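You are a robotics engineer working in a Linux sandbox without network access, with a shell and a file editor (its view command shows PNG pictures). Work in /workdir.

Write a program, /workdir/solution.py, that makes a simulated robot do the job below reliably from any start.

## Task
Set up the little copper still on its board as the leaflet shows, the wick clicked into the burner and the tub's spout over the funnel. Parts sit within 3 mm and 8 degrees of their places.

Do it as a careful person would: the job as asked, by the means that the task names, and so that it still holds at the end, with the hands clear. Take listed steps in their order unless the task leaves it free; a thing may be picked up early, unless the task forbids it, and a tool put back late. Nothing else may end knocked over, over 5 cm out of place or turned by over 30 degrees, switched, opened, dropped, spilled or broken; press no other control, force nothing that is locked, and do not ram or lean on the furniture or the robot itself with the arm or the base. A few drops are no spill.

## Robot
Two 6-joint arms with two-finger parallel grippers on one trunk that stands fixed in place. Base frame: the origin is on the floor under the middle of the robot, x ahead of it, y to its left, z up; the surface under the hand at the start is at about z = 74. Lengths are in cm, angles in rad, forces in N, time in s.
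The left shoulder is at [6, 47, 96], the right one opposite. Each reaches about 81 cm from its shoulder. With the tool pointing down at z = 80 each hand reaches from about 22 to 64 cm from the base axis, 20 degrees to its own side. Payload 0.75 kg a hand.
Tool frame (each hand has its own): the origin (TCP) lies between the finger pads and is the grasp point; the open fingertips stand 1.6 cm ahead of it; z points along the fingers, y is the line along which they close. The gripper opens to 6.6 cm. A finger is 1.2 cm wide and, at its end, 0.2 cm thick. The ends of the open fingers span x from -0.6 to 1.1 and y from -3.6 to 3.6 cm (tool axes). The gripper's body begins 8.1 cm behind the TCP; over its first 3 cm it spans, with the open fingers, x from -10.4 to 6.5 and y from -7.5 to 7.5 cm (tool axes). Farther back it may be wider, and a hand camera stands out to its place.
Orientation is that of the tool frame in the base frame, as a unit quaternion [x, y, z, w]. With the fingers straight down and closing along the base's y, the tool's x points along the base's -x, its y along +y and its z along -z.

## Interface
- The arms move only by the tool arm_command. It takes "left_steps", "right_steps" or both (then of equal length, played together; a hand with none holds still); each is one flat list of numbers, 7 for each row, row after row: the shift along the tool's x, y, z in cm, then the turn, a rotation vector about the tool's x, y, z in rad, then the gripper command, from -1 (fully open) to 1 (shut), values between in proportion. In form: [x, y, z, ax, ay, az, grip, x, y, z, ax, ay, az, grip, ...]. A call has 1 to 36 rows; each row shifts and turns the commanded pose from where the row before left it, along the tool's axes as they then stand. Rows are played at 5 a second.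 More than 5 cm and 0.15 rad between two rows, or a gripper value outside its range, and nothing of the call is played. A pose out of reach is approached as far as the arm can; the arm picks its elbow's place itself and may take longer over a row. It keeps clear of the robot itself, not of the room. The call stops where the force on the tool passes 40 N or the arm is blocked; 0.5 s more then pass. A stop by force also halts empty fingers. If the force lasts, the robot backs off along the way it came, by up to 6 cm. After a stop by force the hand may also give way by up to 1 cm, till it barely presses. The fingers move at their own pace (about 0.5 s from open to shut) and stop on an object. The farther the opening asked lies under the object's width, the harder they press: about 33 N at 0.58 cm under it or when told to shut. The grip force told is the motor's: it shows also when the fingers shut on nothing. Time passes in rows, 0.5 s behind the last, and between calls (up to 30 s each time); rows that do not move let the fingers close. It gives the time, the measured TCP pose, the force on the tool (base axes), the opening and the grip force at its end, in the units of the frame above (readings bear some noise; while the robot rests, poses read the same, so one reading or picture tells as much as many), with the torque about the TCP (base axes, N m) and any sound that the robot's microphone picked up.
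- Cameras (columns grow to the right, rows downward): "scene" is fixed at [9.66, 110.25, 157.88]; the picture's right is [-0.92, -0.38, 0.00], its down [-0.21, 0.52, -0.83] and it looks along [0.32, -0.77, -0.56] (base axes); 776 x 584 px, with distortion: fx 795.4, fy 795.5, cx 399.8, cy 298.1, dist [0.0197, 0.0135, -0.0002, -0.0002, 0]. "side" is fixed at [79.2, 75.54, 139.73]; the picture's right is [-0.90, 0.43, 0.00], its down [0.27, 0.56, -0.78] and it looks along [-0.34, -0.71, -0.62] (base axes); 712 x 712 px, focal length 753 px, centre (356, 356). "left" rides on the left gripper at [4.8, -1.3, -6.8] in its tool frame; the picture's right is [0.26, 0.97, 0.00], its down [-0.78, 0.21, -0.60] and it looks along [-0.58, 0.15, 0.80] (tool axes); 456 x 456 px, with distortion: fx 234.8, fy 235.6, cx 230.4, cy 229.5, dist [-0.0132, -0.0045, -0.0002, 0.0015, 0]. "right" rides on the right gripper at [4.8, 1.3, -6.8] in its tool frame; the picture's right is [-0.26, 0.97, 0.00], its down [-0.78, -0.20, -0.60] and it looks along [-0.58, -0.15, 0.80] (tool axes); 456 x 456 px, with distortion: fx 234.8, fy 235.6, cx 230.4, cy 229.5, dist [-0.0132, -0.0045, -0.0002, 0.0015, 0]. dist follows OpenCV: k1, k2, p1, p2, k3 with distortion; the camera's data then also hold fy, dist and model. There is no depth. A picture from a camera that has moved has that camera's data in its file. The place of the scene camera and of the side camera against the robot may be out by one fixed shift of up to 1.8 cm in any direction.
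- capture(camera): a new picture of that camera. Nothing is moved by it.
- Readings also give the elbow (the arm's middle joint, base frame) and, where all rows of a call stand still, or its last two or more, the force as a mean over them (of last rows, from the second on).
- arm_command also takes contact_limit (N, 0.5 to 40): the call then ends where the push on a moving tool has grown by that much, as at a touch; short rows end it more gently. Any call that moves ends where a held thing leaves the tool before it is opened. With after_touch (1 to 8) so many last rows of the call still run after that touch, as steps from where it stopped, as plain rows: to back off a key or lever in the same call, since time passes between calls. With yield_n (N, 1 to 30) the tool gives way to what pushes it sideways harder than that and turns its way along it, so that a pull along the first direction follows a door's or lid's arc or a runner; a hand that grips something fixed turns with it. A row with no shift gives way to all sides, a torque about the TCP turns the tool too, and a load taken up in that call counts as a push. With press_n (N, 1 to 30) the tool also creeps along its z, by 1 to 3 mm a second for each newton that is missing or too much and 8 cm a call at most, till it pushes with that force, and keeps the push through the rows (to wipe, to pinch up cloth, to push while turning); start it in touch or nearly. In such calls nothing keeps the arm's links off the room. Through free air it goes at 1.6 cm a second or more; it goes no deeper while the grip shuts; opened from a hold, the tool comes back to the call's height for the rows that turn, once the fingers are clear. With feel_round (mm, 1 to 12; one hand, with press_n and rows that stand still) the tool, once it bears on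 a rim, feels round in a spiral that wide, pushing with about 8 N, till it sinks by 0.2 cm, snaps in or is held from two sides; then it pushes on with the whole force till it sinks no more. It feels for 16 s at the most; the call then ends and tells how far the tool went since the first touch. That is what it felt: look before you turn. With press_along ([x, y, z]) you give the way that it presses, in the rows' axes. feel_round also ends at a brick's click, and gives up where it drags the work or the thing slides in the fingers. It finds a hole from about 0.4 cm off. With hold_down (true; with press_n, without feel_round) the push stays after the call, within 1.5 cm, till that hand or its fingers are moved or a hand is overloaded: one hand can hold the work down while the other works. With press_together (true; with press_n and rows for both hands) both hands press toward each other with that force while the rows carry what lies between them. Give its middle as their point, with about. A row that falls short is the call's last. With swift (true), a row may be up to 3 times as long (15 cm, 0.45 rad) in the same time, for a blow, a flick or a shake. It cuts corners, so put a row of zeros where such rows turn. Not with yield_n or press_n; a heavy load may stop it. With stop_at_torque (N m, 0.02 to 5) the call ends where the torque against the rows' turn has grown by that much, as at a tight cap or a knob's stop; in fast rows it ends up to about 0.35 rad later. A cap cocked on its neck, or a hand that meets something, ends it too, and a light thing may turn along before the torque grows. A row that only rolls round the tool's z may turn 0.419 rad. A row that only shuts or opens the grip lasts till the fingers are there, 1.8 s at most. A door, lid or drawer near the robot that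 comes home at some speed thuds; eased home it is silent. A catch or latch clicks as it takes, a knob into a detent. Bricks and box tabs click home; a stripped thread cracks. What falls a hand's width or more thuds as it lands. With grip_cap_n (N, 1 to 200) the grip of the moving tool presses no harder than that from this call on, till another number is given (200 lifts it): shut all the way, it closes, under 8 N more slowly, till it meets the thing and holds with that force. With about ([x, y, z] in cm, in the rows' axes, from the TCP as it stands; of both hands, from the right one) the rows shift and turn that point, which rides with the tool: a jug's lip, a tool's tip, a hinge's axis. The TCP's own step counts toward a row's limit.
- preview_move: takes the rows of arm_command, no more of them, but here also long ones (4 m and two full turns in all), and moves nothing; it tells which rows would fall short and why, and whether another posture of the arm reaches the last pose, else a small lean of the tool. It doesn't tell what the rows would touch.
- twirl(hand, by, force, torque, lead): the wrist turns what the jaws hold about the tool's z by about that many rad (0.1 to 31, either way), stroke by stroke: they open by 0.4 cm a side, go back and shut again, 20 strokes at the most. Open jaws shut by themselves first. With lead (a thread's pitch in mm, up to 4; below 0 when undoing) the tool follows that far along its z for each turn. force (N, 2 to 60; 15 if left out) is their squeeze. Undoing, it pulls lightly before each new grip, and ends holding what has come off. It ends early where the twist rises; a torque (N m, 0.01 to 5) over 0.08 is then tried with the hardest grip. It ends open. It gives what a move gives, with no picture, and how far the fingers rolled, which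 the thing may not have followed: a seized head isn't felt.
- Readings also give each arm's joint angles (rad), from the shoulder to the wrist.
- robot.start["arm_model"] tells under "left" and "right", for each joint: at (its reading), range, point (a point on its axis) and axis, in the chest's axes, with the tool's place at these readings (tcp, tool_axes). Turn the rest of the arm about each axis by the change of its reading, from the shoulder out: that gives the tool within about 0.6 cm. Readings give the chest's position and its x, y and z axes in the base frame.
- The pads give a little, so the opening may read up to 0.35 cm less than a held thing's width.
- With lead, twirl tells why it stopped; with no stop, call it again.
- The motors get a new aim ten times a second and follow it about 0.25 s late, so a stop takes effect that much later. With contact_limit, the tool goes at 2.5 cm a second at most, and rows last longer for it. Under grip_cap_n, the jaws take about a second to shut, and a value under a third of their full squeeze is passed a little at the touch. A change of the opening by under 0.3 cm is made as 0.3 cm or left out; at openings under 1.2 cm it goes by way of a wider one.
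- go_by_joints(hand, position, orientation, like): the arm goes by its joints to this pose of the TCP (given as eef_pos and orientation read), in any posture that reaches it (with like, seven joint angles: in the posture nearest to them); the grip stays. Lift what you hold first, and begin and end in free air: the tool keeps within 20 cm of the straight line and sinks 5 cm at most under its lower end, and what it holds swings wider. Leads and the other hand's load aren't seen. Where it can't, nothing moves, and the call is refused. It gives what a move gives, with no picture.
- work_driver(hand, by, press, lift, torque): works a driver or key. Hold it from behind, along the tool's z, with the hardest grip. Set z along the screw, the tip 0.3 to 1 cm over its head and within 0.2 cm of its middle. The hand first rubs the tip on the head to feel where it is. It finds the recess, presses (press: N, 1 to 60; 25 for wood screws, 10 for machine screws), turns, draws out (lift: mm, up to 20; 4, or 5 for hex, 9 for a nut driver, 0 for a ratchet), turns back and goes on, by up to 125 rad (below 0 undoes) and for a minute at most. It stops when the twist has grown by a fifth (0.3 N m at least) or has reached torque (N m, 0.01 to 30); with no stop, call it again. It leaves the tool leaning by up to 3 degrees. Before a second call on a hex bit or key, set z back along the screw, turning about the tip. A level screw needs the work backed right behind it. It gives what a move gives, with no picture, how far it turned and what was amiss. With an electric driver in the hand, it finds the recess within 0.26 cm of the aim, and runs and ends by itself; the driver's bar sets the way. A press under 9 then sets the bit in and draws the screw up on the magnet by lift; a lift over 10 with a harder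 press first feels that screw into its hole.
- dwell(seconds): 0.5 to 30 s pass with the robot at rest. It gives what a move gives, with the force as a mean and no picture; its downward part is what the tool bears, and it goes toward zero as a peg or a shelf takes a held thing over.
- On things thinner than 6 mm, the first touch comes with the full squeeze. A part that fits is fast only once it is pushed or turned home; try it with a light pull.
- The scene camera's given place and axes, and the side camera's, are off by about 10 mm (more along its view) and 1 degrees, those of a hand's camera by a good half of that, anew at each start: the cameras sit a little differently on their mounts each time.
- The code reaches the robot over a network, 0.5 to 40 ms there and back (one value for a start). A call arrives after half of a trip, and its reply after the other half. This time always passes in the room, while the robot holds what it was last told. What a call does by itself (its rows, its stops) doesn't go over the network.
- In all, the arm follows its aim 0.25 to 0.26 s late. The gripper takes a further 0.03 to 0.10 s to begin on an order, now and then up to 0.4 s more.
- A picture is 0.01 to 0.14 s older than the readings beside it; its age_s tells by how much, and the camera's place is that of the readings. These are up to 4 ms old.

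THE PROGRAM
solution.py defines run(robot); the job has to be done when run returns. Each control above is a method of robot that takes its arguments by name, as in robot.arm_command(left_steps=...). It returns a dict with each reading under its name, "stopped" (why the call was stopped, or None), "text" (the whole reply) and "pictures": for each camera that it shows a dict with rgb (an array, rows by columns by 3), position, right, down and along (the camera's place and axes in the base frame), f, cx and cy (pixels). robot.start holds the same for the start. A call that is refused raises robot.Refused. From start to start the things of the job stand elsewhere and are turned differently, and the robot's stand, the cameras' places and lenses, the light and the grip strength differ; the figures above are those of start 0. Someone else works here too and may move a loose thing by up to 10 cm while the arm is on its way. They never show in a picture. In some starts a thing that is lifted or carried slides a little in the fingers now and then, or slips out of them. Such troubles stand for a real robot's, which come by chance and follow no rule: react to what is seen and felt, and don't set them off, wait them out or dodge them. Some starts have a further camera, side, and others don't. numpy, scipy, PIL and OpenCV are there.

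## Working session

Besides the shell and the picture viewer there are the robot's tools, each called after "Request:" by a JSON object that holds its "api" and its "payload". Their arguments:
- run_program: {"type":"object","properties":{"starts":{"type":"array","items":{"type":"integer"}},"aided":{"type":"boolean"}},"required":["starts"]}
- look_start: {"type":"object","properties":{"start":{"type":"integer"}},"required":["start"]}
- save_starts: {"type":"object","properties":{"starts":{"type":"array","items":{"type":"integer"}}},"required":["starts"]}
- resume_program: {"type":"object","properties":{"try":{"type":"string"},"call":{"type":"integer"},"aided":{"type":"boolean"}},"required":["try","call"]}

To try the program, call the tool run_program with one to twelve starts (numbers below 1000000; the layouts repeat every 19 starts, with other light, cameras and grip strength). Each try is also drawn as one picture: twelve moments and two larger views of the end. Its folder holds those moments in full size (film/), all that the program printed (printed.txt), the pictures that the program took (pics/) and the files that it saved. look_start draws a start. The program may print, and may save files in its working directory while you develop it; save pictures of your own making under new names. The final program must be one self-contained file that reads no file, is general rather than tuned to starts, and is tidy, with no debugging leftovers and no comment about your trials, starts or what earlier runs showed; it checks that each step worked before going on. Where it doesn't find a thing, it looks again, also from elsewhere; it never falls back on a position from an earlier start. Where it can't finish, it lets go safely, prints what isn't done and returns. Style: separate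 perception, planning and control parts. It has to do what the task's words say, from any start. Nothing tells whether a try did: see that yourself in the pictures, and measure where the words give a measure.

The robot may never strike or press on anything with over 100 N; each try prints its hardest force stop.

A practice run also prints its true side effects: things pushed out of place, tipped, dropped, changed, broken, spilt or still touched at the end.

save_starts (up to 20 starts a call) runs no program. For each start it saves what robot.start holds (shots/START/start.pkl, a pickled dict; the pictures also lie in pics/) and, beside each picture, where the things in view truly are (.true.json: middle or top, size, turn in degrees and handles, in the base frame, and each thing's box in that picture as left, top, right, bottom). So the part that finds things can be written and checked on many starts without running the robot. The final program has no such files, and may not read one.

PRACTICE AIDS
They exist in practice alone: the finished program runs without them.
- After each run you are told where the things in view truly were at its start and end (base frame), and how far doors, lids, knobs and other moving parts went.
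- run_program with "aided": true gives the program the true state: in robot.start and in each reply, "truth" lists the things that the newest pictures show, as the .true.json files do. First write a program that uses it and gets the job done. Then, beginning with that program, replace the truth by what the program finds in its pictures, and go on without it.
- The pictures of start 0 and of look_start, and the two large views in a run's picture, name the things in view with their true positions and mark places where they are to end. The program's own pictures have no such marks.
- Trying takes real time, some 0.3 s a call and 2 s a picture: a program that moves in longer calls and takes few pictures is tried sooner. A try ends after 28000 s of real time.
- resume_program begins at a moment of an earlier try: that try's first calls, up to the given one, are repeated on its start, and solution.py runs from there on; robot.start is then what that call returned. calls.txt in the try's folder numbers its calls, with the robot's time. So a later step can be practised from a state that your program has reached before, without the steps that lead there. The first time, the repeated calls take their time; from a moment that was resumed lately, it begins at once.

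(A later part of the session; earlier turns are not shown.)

```bash
cd /workdir && cat src/c_parts.py; cat dev/judge.py; cat dev/harness.py; cat dev/build.sh
```

```text
# =====================================================================================
# The kit: shapes (origin under the middle, z up), how each part is held, and where it goes
# =====================================================================================

TABLE, OPEN = 74.0, 6.6
TABLE_SPAN = np.array([(29.0, -52.0), (88.0, 62.0)])

# Clusters of redness, blueness and brightness against the table: three means, then three spreads.
PAINTS = {
    "table": [(0.01, 0.0, -0.03, 0.03, 0.02, 0.12), (0.04, 0.01, -0.2, 0.04, 0.03, 0.25)],
    "brass": [(0.49, -0.58, -0.7, 0.12, 0.15, 0.3), (0.39, -0.42, 0.06, 0.04, 0.08, 0.23)],
    "copper": [(0.55, -0.2, -0.11, 0.11, 0.09, 0.41), (0.71, -0.28, -0.19, 0.05, 0.05, 0.21),
               (0.87, -0.4, -0.82, 0.24, 0.11, 0.27)],
    "glass": [(0.02, 0.33, -0.48, 0.09, 0.13, 0.26)],
    "iron": [(0.16, 0.09, -0.73, 0.04, 0.04, 0.31)],
    "oak": [(0.4, -0.17, 0.11, 0.04, 0.04, 0.23)],
    "walnut": [(0.47, -0.02, -0.2, 0.04, 0.04, 0.16)],
    "steel": [(0.18, 0.13, 0.3, 0.04, 0.04, 0.25)],
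    "white": [(0.18, 0.16, 0.75, 0.04, 0.04, 0.17)],
    "paper": [(0.31, 0.06, 0.2, 0.09, 0.05, 0.32), (0.17, 0.16, 0.77, 0.03, 0.04, 0.17)],
    "robot": [(0.19, 0.16, -0.62, 0.03, 0.03, 0.35)],
}

SHAPES = {
    "board": [block((-14.96, -6.47, 0.31), (14.96, 6.47, 1.28), "walnut"),
              ring(4.6, 4.83, 1.4, 2.1, "brass", -8), ring(2.52, 2.75, 1.4, 2.1, "brass", -8),
              ring(2.2, 2.43, 1.4, 2.1, "brass", 11.5),
              Lathe([(0, 1.4), (0.78, 1.4), (0.78, 2.74), (0.6, 3.02), (0, 3.02)], "brass", pose((4, 0, 0)))],
    "holder": [block((-17.35, -2.6, 0), (17.35, 2.6, 0.7), "oak"),
               ring(0.62, 1.21, 0.7, 5.08, "oak", -2.95), ring(0.62, 1.21, 0.7, 2.17, "oak", 9.05),
               ring(0.38, 1.21, 0.7, 2.94, "oak", -8.95),
               ring(0.64, 1.21, 0.7, 2.12, "oak", -14.8), ring(0.64, 1.21, 0.7, 2.12, "oak", 14.8)],
    "leaflet": [block((-21, 0, 0), (21, 0.5, 29.7), "paper", pose((0, 0, 0.2), rot_about(0, -27 * DEG))),
                Convex(grid((-21, 21), (-3, -0.7), (-0.1, 0)), "table")],
    "burner": [Lathe([(0, 0), (2.32, 0), (2.32, 2.16), (1.92, 2.57), (0.75, 2.57), (0.68, 2.46), (0.68, 1.47),
                      (0, 1.47)], "brass")],
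    "wick": [Lathe([(0, 0), (0.58, 0), (0.58, 0.83), (1, 0.83), (1, 1.76), (0, 1.76)], "steel"),
             Lathe([(0, 1.76), (0.29, 1.76), (0.29, 2.6), (0, 2.6)], "steel")],
    "trivet": [ring(4.02, 4.42, 0, 1.16, "iron"), ring(4.02, 4.42, 5.0, 6.09, "iron")]
    + [block((4.09, -0.78, 1.16), (4.33, 0.78, 5.0), "iron", pose(rotation=rot_z(turn * DEG)))
       for turn in (45, 135, 225, 315)],
    "boiler": [Lathe([(0, 0), (3.88, 0), (3.88, 0.55), (4.66, 0.55), (5.42, 2.47), (5.28, 4.79), (4.06, 6.53),
                      (2.66, 7.31), (2.66, 8.83), (2.41, 8.83), (2.41, 7.16), (2.07, 7.16), (2.07, 6.74), (4, 5),
                      (4, 1), (0, 1)], "copper")],
    "sieve": [Lathe([(0, 0), (2.24, 0), (2.24, 0.12), (0.29, 0.12), (0.29, 1.91), (0.77, 1.91), (0.77, 2.88),
                     (0.61, 3.06), (0, 3.06)], "steel")],
    "helmet": [Lathe([(0, 0), (2.12, 0), (2.12, 0.87), (2.71, 0.87), (2.92, 2.89), (2.05, 4.45), (0.95, 5.32),
                      (0, 5.32)], "copper"),
               Lathe([(0.62, 5.32), (0.94, 5.32), (0.94, 6.62), (0.77, 6.62), (0.62, 6.45)], "brass")],
    "flask": [Lathe([(0, 0), (2, 0), (2, 3.58), (0.98, 4.41), (0.98, 5.6), (0.7, 5.6), (0.7, 4.41), (0, 4.41)],
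                    "glass")],
    "funnel": [Lathe([(0, 0), (0.56, 0), (0.56, 1.02), (1.07, 1.02), (1.07, 1.35), (1.9, 2.15), (1.9, 3.05),
                      (1.67, 3.05), (1.67, 2.05), (0, 1.02)], "steel")],
    "pillar": [Lathe([(0, 0), (2.41, 0), (2.41, 1.3), (1.69, 1.7), (1.69, 6.5), (2.6, 7.21), (2.6, 7.8),
                      (1.4, 7.8), (1.4, 8.29), (1.2, 8.52), (0, 8.52)], "oak")],
    "tub": [Lathe([(0, 0), (3.57, 0), (3.57, 6.54), (3.64, 6.54), (3.64, 6.79), (3.57, 6.79), (3.57, 7.83),
                   (3.35, 7.83), (3.35, 1.08), (0, 1.08)], "copper"),
            Lathe([(0, 0), (0.44, 0), (0.44, 0.55), (0, 0.55)], "brass", pose((3.5, 0, 1.92), rot_y(np.pi / 2)))]
    + tube([(4.05, 1.87), (7.26, 1.57), (7.5, 1.36), (7.5, 0.62)], 0.29, "brass"),
    "coil": [Lathe([(0, 0), (3.2, 0), (3.2, 0.26), (0, 0.26)], "copper"),
             Lathe([(2.1, 0.26), (2.89, 0.26), (2.89, 5.7), (2.1, 5.7)], "copper", rims=False),
             Lathe([(0, 6.59), (0.95, 6.59), (0.95, 8.37), (0.75, 8.37), (0.62, 8.21), (0.62, 7), (0, 7)], "brass")],
    "pipe": tube([(-6, 4.45), (-6, 6.08), (-5.87, 6.68), (-5.14, 6.97), (5.24, 5.57), (5.96, 4.76), (6, 3.81),
                  (6, 1.53)], 0.52, "copper")
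    + [Lathe([(0, 6.54), (0.69, 6.54), (0.69, 9.07), (0.49, 9.07), (0.49, 7.4), (0, 7.4)], "brass", pose((-2.4, 0, 0)))]
    + [Lathe([(0, 0), (0.5, 0), (0.5, 1.22), (0.94, 1.22), (0.94, 1.55), (0, 1.55)], "brass", pose(foot))
       for foot in ((-6, 0, 2.9), (6, 0, 0))],
    "thermometer": [Lathe([(0, 0), (0.15, 0), (0.3, 0.2), (0.3, 1.68), (0.68, 1.68), (0.68, 2.36), (1.86, 2.36),
                           (1.86, 3.16), (1.76, 3.38), (0, 3.38)], "steel"),
                    Lathe([(0, 3.38), (1.6, 3.38), (1.6, 3.4), (0, 3.4)], "white", rims=False, flanks=False)],
}


@dataclass(frozen=True)
class Hold:
    """The fingers close on a band of this radius; their tips stay above height tip and reach past the contact.

    skews lists the angles at which they may close across the band, lean is the hand's best slant,
    and play is how much narrower than the band the hold may turn out.
    """
    radius: float
    tip: float
    reach: float
    wall: float = 0.0
    x: float = 0.0
    force: float = 200.0
    lean: float = 0.4
    skews: tuple = (0,)
    play: float = 0.45

    @property
    def width(self):
        return self.wall or 2 * self.radius

    @property
    def approach_opening(self):
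        return min(OPEN, self.width + (1.4 if self.wall else 2.0))

    @property
    def release_opening(self):
        return min(OPEN, self.width + 1.2)


@dataclass(frozen=True, eq=False)
class Seat:
    """A part ends at this pose on its base (None is the table), after sliding in by depth.

    It is let go at the height early over that pose.
    """
    base: str | None
    place: np.ndarray
    depth: float = 0.0
    early: float = 0.0


HOLDS = {
    "burner": Hold(2.3, 0.85, 0.55),
    "wick": Hold(1.0, 0.9, 0.35),
    "trivet": Hold(4.21, 4.9, 0.65, wall=0.38),
    "boiler": Hold(2.64, 7.4, 0.55),
    "sieve": Hold(0.74, 1.9, 0.5),
    "helmet": Hold(0.94, 5.45, 0.45),
    "flask": Hold(2.0, 2.1, 0.7, force=15.0),
    "funnel": Hold(1.9, 1.9, 0.5),
    "pillar": Hold(2.6, 6.7, 0.6),
    "tub": Hold(3.43, 6.3, 1.0, wall=0.29, lean=0.3),
    "coil": Hold(0.92, 7.05, 0.55),
    "pipe": Hold(0.69, 7.6, 0.6, x=-2.4),
    "thermometer": Hold(1.9, 2.1, 0.5),
}
WICK_ASTRIDE = Hold(0.5, 1.87, 0.0, lean=0.1)

# Holds for small parts that lie where the proper one cannot be had.
SKEWS = tuple(np.array([0, 25, -25, 50, -50, 70, -70, 90]) * DEG)
ANYHOW = {"wick": Hold(1.15, 0.75, 0.35, skews=SKEWS, play=0.75),
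          "funnel": Hold(2.2, 1.2, 0.8, force=10.0, skews=SKEWS, play=3.9),
          "thermometer": Hold(2.2, 1.4, 0.8, force=10.0, skews=SKEWS, play=3.9)}

# The hold for dragging a part by its edge, with the fingers wide open at first.
BY_THE_EDGE = Hold(OPEN / 2, 0.0, 0.0, force=12.0, lean=0.8)

# In the leaflet's order.
SEATS = {
    "burner": Seat("board", pose((-8, 0, 1.4)), 0.6),
    "wick": Seat("burner", pose((0, 0, 1.77)), 0.83, early=0.35),
    "trivet": Seat("board", pose((-8, 0, 1.4)), 0.6),
    "boiler": Seat("trivet", pose((0, 0, 5.6)), 0.6),
    "sieve": Seat("boiler", pose((0, 0, 7.43)), 1.4),
    "helmet": Seat("boiler", pose((0, 0, 8.0)), 0.8),
    "flask": Seat("board", pose((11.5, 0, 1.4)), 0.6),
    "funnel": Seat("flask", pose((0, 0, 4.6)), 1.0),
    "pillar": Seat("board", pose((4, 0, 1.4)), 1.6),
    "tub": Seat("pillar", pose((0, 0, 7.8)), 0.7),
    "coil": Seat("tub", pose((0, 0, 1.12)), 6.68),
    "pipe": Seat("coil", pose((-6, 0, 7.21)), 1.19),
    "thermometer": Seat("pipe", pose((-2.4, 0, 7.4)), 1.7),
}

# Parts whose turn about their upright axis matters, parts that settle on their foot when they are let go aslant,
# and parts that may wait in the holder.
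KEYED = ("tub", "pipe")
ROCKS_UPRIGHT = ("burner", "trivet", "boiler", "sieve", "helmet", "flask", "tub", "coil")
IN_HOLDER = {"pipe": pose((3.05, 0, 0.95)), "thermometer": pose((-8.95, 0, 1.3))}
THERMOMETER_POST = Seat("holder", IN_HOLDER["thermometer"], 1.64)

# The pipe can also wait askew, its short leg in the holder's tall post and its long leg on the table.
PIPE_ASKEW = [Seat("holder", pose((-2.95, 0, 5.1), rot_z(turn * DEG) @ rot_y(4.6 * DEG)) @ pose((6, 0, -4.12)), 1.19)
              for turn in (*range(30, 160, 15), *range(-30, -160, -15))]

# =====================================================================================
# The robot: its hands' shapes and its arms' linkage
# =====================================================================================

SIDES = ("left", "right")
PLATFORM = [block((-30, -70, 60), (20.5, 70, 83.5), "robot")]


def finger_shape(sign):
    """One finger in the tool frame, with the gripper shut."""
    corner = {name: np.multiply(point, (1, sign, 1)) for name, point in dict(
        front=(0.69, 0, 1.6), back=(-0.31, 0, 1.6), front_out=(0.7, 0.14, 1.6), back_out=(-0.31, 0.15, 1.6),
        knee=(1.74, 0.54, -3.75), knee_out=(1.75, 2.58, -3.79), heel=(-2.66, 0.64, -5.21),
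        heel_out=(-2.66, 2.54, -5.21), window=(0.05, 0.19, -0.17), window_front=(0.91, 0.55, -4.26),
        window_back=(-1.76, 0.65, -5.51)).items()}
    lines = [("front", "back"), ("back", "heel"), ("front_out", "knee_out"), ("front", "knee"),
             ("window", "window_front"), ("window", "window_back")]
    root = [(x, sign * y, z) for y in (0.75, 2.9)
            for x, z in ((1.85, -3.85), (2.9, -5.1), (2.65, -8.2), (-2.05, -8.2), (-2.75, -6.2), (-2.66, -5.21))]
    blade = [point for name, point in corner.items() if not name.startswith("window")]
    return [Convex(blade, "robot", [(corner[a], corner[b]) for a, b in lines]), Convex(root, "robot")]


def palm_shape(camera_y):
    """The rail, the camera, the box on the far side and the motor."""
    return [block((-2.6, -7.5, -11.3), (2.6, 7.5, -8.1), "robot"),
            block((2.6, camera_y - 1.3, -10.6), (6.5, camera_y + 1.3, -8.1), "robot"),
            block((-10.6, -2.6, -15), (-2.6, 2.6, -9.5), "robot"),
            block((-3, -3.5, -22), (3, 3.5, -11.3), "robot")]


FINGERS = {sign: finger_shape(sign) for sign in (1, -1)}
PALMS = {"left": palm_shape(-1.3), "right": palm_shape(1.3)}
LIMB = [Lathe([(0, -2), (4, -2), (4, 32), (0, 32)], "robot")]


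def tool_axes(bearing, pitch):
    """Fingers pointing down, then swung up by pitch toward the bearing; they close along a level line."""
    return rot_z(bearing) @ rot_y(np.pi - np.asarray(pitch))


@dataclass(frozen=True)
class Linkage:
    """One arm: the pose of its shoulder, and what is to be added to its six joints' readings."""
    sign: int
    base: np.ndarray
    offsets: np.ndarray

    UPPER, BEND, FORE, HAND = np.hypot(30, 5.955), np.arctan2(5.955, 30), 30.0, 19.98
    LOW = np.array([-1.75, -1.815, 0.55, -3.054, 0.25, -3.054])
    HIGH = np.array([1.75, 1.221, 3.0, 3.054, 2.199, 3.054])
    EASED = np.array([0, 0, 0.17, 0, 0.13, 0])

    @classmethod
    def nominal(cls, side):
        sign = -1 if side == "left" else 1
        return cls(sign, pose((6, -47 * sign, 96)), np.zeros(6))

    def frames(self, joints):
        """For each row of joints: the six joints' frames, each after its own turn."""
        q = np.moveaxis(joints + self.offsets, -1, 0)
        waist = self.base @ pose(rotation=rot_z(self.sign * q[0]))
        upper = waist @ pose(rotation=rot_y(q[1] + self.BEND))
        fore = upper @ pose(self.UPPER * UP, rot_y(q[2] - self.BEND))
        roll = fore @ pose(self.FORE * UP, rot_z(self.sign * q[3]))
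        bend = roll @ pose(rotation=rot_y(q[4]))
        return waist, upper, fore, roll, bend, bend @ pose(self.HAND * UP, rot_z(self.sign * q[5]))

    def tool(self, joints):
        return self.frames(joints)[-1]

    def twists(self, joints):
        """The tool's twist for a turn of each joint, as columns."""
        frames = np.array(self.frames(joints))
        signs = np.array([self.sign, 1, 1, self.sign, 1, self.sign])
        axes = frames[np.arange(6), :3, [2, 1, 1, 2, 1, 2]] * signs[:, None]
        return np.c_[np.cross(frames[:, :3, 3], axes), axes].T

    def solve(self, tools):
        """The joints for these tool poses; the wrist always bends the same way."""
        local = inverse(self.base) @ tools
        wrist = local[..., :3, 3] - self.HAND * local[..., :3, 2]
        bearing, level = heading(wrist), np.hypot(wrist[..., 0], wrist[..., 1])
        cosine = (level ** 2 + wrist[..., 2] ** 2 - self.UPPER ** 2 - self.FORE ** 2) / (2 * self.UPPER * self.FORE)
        elbow = np.arccos(np.clip(cosine, -1, 1))
        upper = np.arctan2(level, wrist[..., 2]) - np.arctan2(np.sin(elbow), self.UPPER / self.FORE + np.cos(elbow))
        rest = np.swapaxes(rot_z(bearing) @ rot_y(upper + elbow), -1, -2) @ local[..., :3, :3]
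        joints = np.stack([self.sign * bearing, upper - self.BEND, elbow + self.BEND,
                           self.sign * heading(rest[..., 2]), np.arccos(np.clip(rest[..., 2, 2], -1, 1)),
                           self.sign * np.arctan2(rest[..., 2, 1], -rest[..., 2, 0])], -1)
        return wrap(joints - self.offsets)

    def room(self, joints, eased=False):
        """How far the joints stay from their limits; elbow and wrist are kept from stretching out, less so if eased."""
        return np.minimum(joints - self.LOW + eased * self.EASED, self.HIGH - joints).min(-1)
# lines: start boardx boardy yaw, then x y of burner trivet boiler sieve helmet pillar tub coil pipe thermometer flask funnel
import sys,numpy as np
N='bur tri boi sie hel pil tub coi pip the fla fun'.split(); X=np.array([-8,-8,-8,-8,-8,4,6.1,4,-2,-4.4,11.5,11.5])
for l in sys.stdin:
    v=np.array(l.split(),float)
    if not len(v): continue
    P=v[4:].reshape(12,2); best=None
    def err(dy): a=np.radians(v[3]+dy); return np.linalg.norm(P-v[1:3]-X[:,None]*[np.cos(a),np.sin(a)],axis=1)
    e=err(0); d=min(np.linspace(-.5,.5,21),key=lambda d:(err(d)**2).sum()); f=err(d)
    print(int(v[0]),'as printed: max %.2f (%s)'%(e.max(),N[e.argmax()]),'| yaw rounding fitted %+.2f: max %.2f (%s)'%(d,f.max(),N[f.argmax()]))
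import os
os.environ['OMP_NUM_THREADS']='1'; os.environ['OPENBLAS_NUM_THREADS']='1'
exec(open('/workdir/dev/util.py').read())
import traceback,functools
cv2.setNumThreads(1)
np.set_printoptions(precision=2,suppress=True,linewidth=200)
import resource
def rss(): return resource.getrusage(resource.RUSAGE_SELF).ru_maxrss//1024
LOGF=None; G=dict(n=0,t=0.,truth={},t0=time.time(),depth=0,pic=0)
def log(*a):
    global LOGF
    if LOGF is None: LOGF=open('log.txt','w'); os.makedirs('looks',exist_ok=True)
    print('%6.1f c%d'%(G['t'],G['n']),' '*G['depth'],*a,file=LOGF,flush=True)
class Spy:
    def __init__(s,r): s.r=r; s.start=r.start; s.Refused=r.Refused
    def __getattr__(s,k):
        f=getattr(s.r,k)
        def g(**kw):
            out=f(**kw); G['n']+=1; G['t']=out.get('time_s',G['t'])
            if k=='capture' and out.get('truth'): G['truth']=truth_poses(out['truth'])
            if out.get('stopped') or 'sound' in out.get('text','').lower() or 'heard' in out.get('text','').lower(): log('REPLY',k,out.get('stopped'),[l for l in out['text'].split('\n') if 'sound' in l.lower() or 'heard' in l.lower()])
            G['last']=out if k!='capture' else G.get('last')
            return out
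        return g
def short(a):
    if isinstance(a,Column): return '%s col(%s %s lean%d b%d rise%.1f)'%(a.site.name,a.side,a.tool[:3,3],angle_between(-a.tool[:3,2],UP)/DEG,heading(-a.tool[:3,0])/DEG,a.site.rise)
    if isinstance(a,Seat): return 'seat(%s %s)'%(a.base,a.place[:3,3] if a.base is None else '')
    if isinstance(a,np.ndarray): return str(a) if a.size<=6 else '..'
    if isinstance(a,list) and a and not isinstance(a[0],str): return '..'
    if isinstance(a,float): return '%.2f'%a
    return str(a)[:60]
def trace(cls,*names):
    for n in names:
        def mk(f,n):
            def g(s,*a,**k):
                log(n,*map(short,a)); G['depth']+=1
                try: return f(s,*a,**k)
                except Trouble as e: log('TROUBLE in',n,e); raise
                finally: G['depth']-=1
            return g
        if hasattr(cls,n): setattr(cls,n,mk(getattr(cls,n),n))
trace(Handler,'drag','pick','place','insert','release','press_wick','give_up'); trace(Rig,'park','survey','find_again','take_view','still_there'); trace(Job,'inspect')
_track=track
def track(B,pics,watched):
    G['pic']+=1; i=G['pic']; B0=B.branch(); sc=_track(B,pics,watched)
    pickle.dump(({k:v for k,v in B0.__dict__.items() if k!='shape'}|dict(shape=list(B0.shape)),[(pic.side,pic.arms,dict(rgb=cv2.imencode('.png',pic.rgb)[1],f=pic.focal[0],fy=pic.focal[1],cx=pic.centre[0],cy=pic.centre[1],dist=pic.dist,position=pic.told[:3,3],right=pic.told[:3,0],down=pic.told[:3,1],along=pic.told[:3,2])) for pic in pics],watched,B.value,B.parent,G['truth']),open('looks/%03d.pkl'%i,'wb')) if not G.get('light') else None
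    w=watched[0] if watched else None; extra=''
    if w in SEATS and B.parent.get(w) in SIDES:
        extra='inhand %s'%difference(B.value[w],B0.value[w])[:3]
    elif w in B.value: extra='moved %s'%difference(B.pose(w),B0.pose(w))[:3]
    log('L%d %s %s=%d'%(i,''.join(p.side[0] for p in pics),w,100*sc.get(w,-.01)),extra,'|',' '.join('%s%d'%(n[:3],100*v) for n,v in sc.items() if n!=w),'w%.2f'%pics[-1].arms[pics[-1].side][1])
    return sc
for _n in ('steer','lower'):
    def mk(f,n):
        def g(s,name,seat,sides,goal,**k):
            f(s,name,seat,sides,goal,**k); side=s.belief.parent[name]; T=G['truth']; tr=''
            if name in T and seat.base in T and name not in('pipe','wick'): tr='true %s'%(apply(T[seat.base],seat.place[:3,3])-T[name][:3,3]+goal)
            log(n,'h%.2f lack %s tilt %s doubt %.2f'%(goal[2],s.lacking(name,seat,goal),(seat_error(s.belief,name,seat)[3:]/DEG).round(1),s.belief.doubt(name,seat.base)),tr,'F',np.array(s.rig.arms[side].reply[side+'_contact_force']).round())
        return g
    setattr(Handler,_n,mk(getattr(Handler,_n),_n))
_open=Handler.set_opening
def so(s,side,o,*a):
    _open(s,side,o,*a); log('opening %.2f -> %.2f'%(o,s.rig.arms[side].width))
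Handler.set_opening=so
_settle=Handler.settle
def se(s,name,seat): log('settle',name,seat_error(s.belief,name,seat)*[1,1,1,57,57,57]); return _settle(s,name,seat)
Handler.settle=se
_ft=find_things
def find_things(B,pics,names,**k):
    t=time.process_time(); m=_ft(B,pics,names,**k)
    log('found',list(names),len(pics),{n:(round(float(v),2),B.pose(n)[:3,3].round(1).tolist(),int(angle_between(B.pose(n)[:3,2],UP)/DEG),int(heading(B.pose(n)[:3,0 if upright(B.pose(n)) else 2])/DEG)) for n,v in m.items()},'%.1fs'%(time.process_time()-t)); return m
def dump_state(job):
    B=job.belief; r=job.rig
    S=dict(B={k:v for k,v in B.__dict__.items() if k!='shape'}|dict(shape=list(B.shape)),mounts=r.mounts,holds={s:h.__dict__ for s,h in job.handler.holds.items()},doubted=r.doubted,job={k:v for k,v in job.__dict__.items() if k not in('rig','belief','handler','take_stock','step')},
        arms={s:{k:v for k,v in a.__dict__.items() if k not in('robot','reply','linkage')} for s,a in r.arms.items()})
    pickle.dump(S,open('state_%d.pkl'%G['n'],'wb')); log('STATE',G['n'],job.todo[:1],'MB',rss())
_step=Job.step
def step_(s): dump_state(s); return _step(s)
Job.step=step_
def resumed(robot,path):
    S=pickle.load(open('/workdir/runs/'+path,'rb')); G['n']=int(path.split('_')[-1][:-4])
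    class Quiet:
        start=dict(robot.start); Refused=robot.Refused
    job=Job.__new__(Job); job.__dict__.update(S['job']); rig=job.rig=Rig.__new__(Rig); B=job.belief=rig.belief=Belief(); B.__dict__=S['B']
    B.shape={n:SHAPES[n] if n in SHAPES else FINGERS[n[1]] for n in B.shape}
    B.__dict__.setdefault('table_edges',np.array([(-1,0,28.5 if int(path.split('/')[0].split('start')[1])%19 in (0,13,16) else 24.5),(1,0,-75),(0,-1,-50),(0,1,-66.)]))
    rig.times_sought=Counter(); rig.robot,rig.mounts,rig.doubted,rig.searches,rig.arms=robot,S['mounts'],S['doubted'],1,{}
    for s,d in S['arms'].items():
        a=rig.arms[s]=Arm.__new__(Arm); a.aim_known=True; a.bias=np.zeros(3); a.__dict__.update(d); a.robot,a.linkage,a.reply=robot,Linkage.nominal(s),{s+'_contact_force':[0,0,0],s+'_eef_pos':robot.start.get(s+'_eef_pos',Linkage.nominal(s).tool(a.joints)[:3,3]-a.bias)}
    job.handler=Handler(rig); job.handler.holds={s:Hold(**h) for s,h in S['holds'].items()}
    _d=dump_state
    return job
def guarded(f):
    def run(robot):
        try: f(Spy(robot))
        except Exception: log(traceback.format_exc()); print(traceback.format_exc()[-300:])
        log('END real %.0f cpu %.0f'%(time.time()-G['t0'],time.process_time()),'MB',rss())
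    return run
_send=Arm.send; SENDS=[]
def send_(s,rows,**k):
    _send(s,rows,**k); r=s.reply
    SENDS.append((s.side,s.aim_joints,s.joints,np.array(r[s.side+'_contact_force']),np.array(r[s.side+'_ft_torque'])))
    if not G.get('light'): pickle.dump(SENDS,open('sends.pkl','wb'))
Arm.send=send_
_slide=Arm.slide
def slide_(s,shift,**k):
    _slide(s,shift,**k)
    if shift[2]==-0.34: log('push',s.reply[s.side+'_contact_force'],s.reply[s.side+'_eef_pos'])
Arm.slide=slide_
_look=Rig.look; SEEN={}
def look_(s,*a):
    r=_look(s,*a); SEEN.update(G['truth']); pickle.dump(SEEN,open('truth.pkl','wb')); return r
Rig.look=look_
INJECT=[]
_check=Handler.check_hold
def check_(s,name,sides,size):
    if name in INJECT:
        INJECT.remove(name); side=s.belief.parent[name]; log('INJECT',name)
        s.set_opening(side,min(6.6,s.holds[side].width+.5)); s.set_opening(side,0); raise Trouble('injected slip of the '+name)
    return _check(s,name,sides,size)
Handler.check_hold=check_
_worked=worked
def worked(action,*a):
    def g():
        try: action(*a)
        except Trouble: raise
        except Exception: log('FAULT',traceback.format_exc()); raise
    return _worked(g)
# bash dev/build.sh : the self-contained solution.py ; bash dev/build.sh dev : the logging stub
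cd /workdir
if [ "$1" = dev ]; then cat > solution.py <<'F'
exec(open('/workdir/dev/harness.py').read())
@guarded
def run(robot):
    job=Job(robot); job.MOST_TROUBLES=8
    job.run()
F
else python - <<'F'
import glob
parts=[open(f).read().strip('\n') for f in sorted(glob.glob('/workdir/src/*.py'))]
open('/workdir/solution.py','w').write('\n\n\n'.join(parts)+'\n')
F
fi
```

```bash
cd /workdir && ls runs | tail -45 && ls runs/063_start442 && cat runs/063_start442/printed.txt | head -20
```

```text
054_start335
055_start402
055_start403
055_start404
055_start405
055_start411
055_start412
055_start415
055_start416
056_start400
056_start401
056_start406
056_start407
056_start408
056_start409
056_start410
056_start413
056_start414
056_start417
056_start418
056_start421
057_start411
058_start400
059_start409
060_start430
060_start431
060_start432
060_start433
060_start434
060_start435
060_start436
060_start437
060_start438
060_start439
061_start430
062_start433
063_start440
063_start441
063_start442
063_start443
063_start444
063_start445
063_start446
063_start447
063_start448
calls.txt
film
film.png
pics
printed.txt
solution.py
A step did not work: the left arm stopped: stopped in row 11 (left hand): the held thing left the tool; the commanded pose is now the measured one
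A step did not work: the right arm stopped: stopped in row 4 (right hand): the held thing left the tool; the commanded pose is now the measured one
The still is set up.
```

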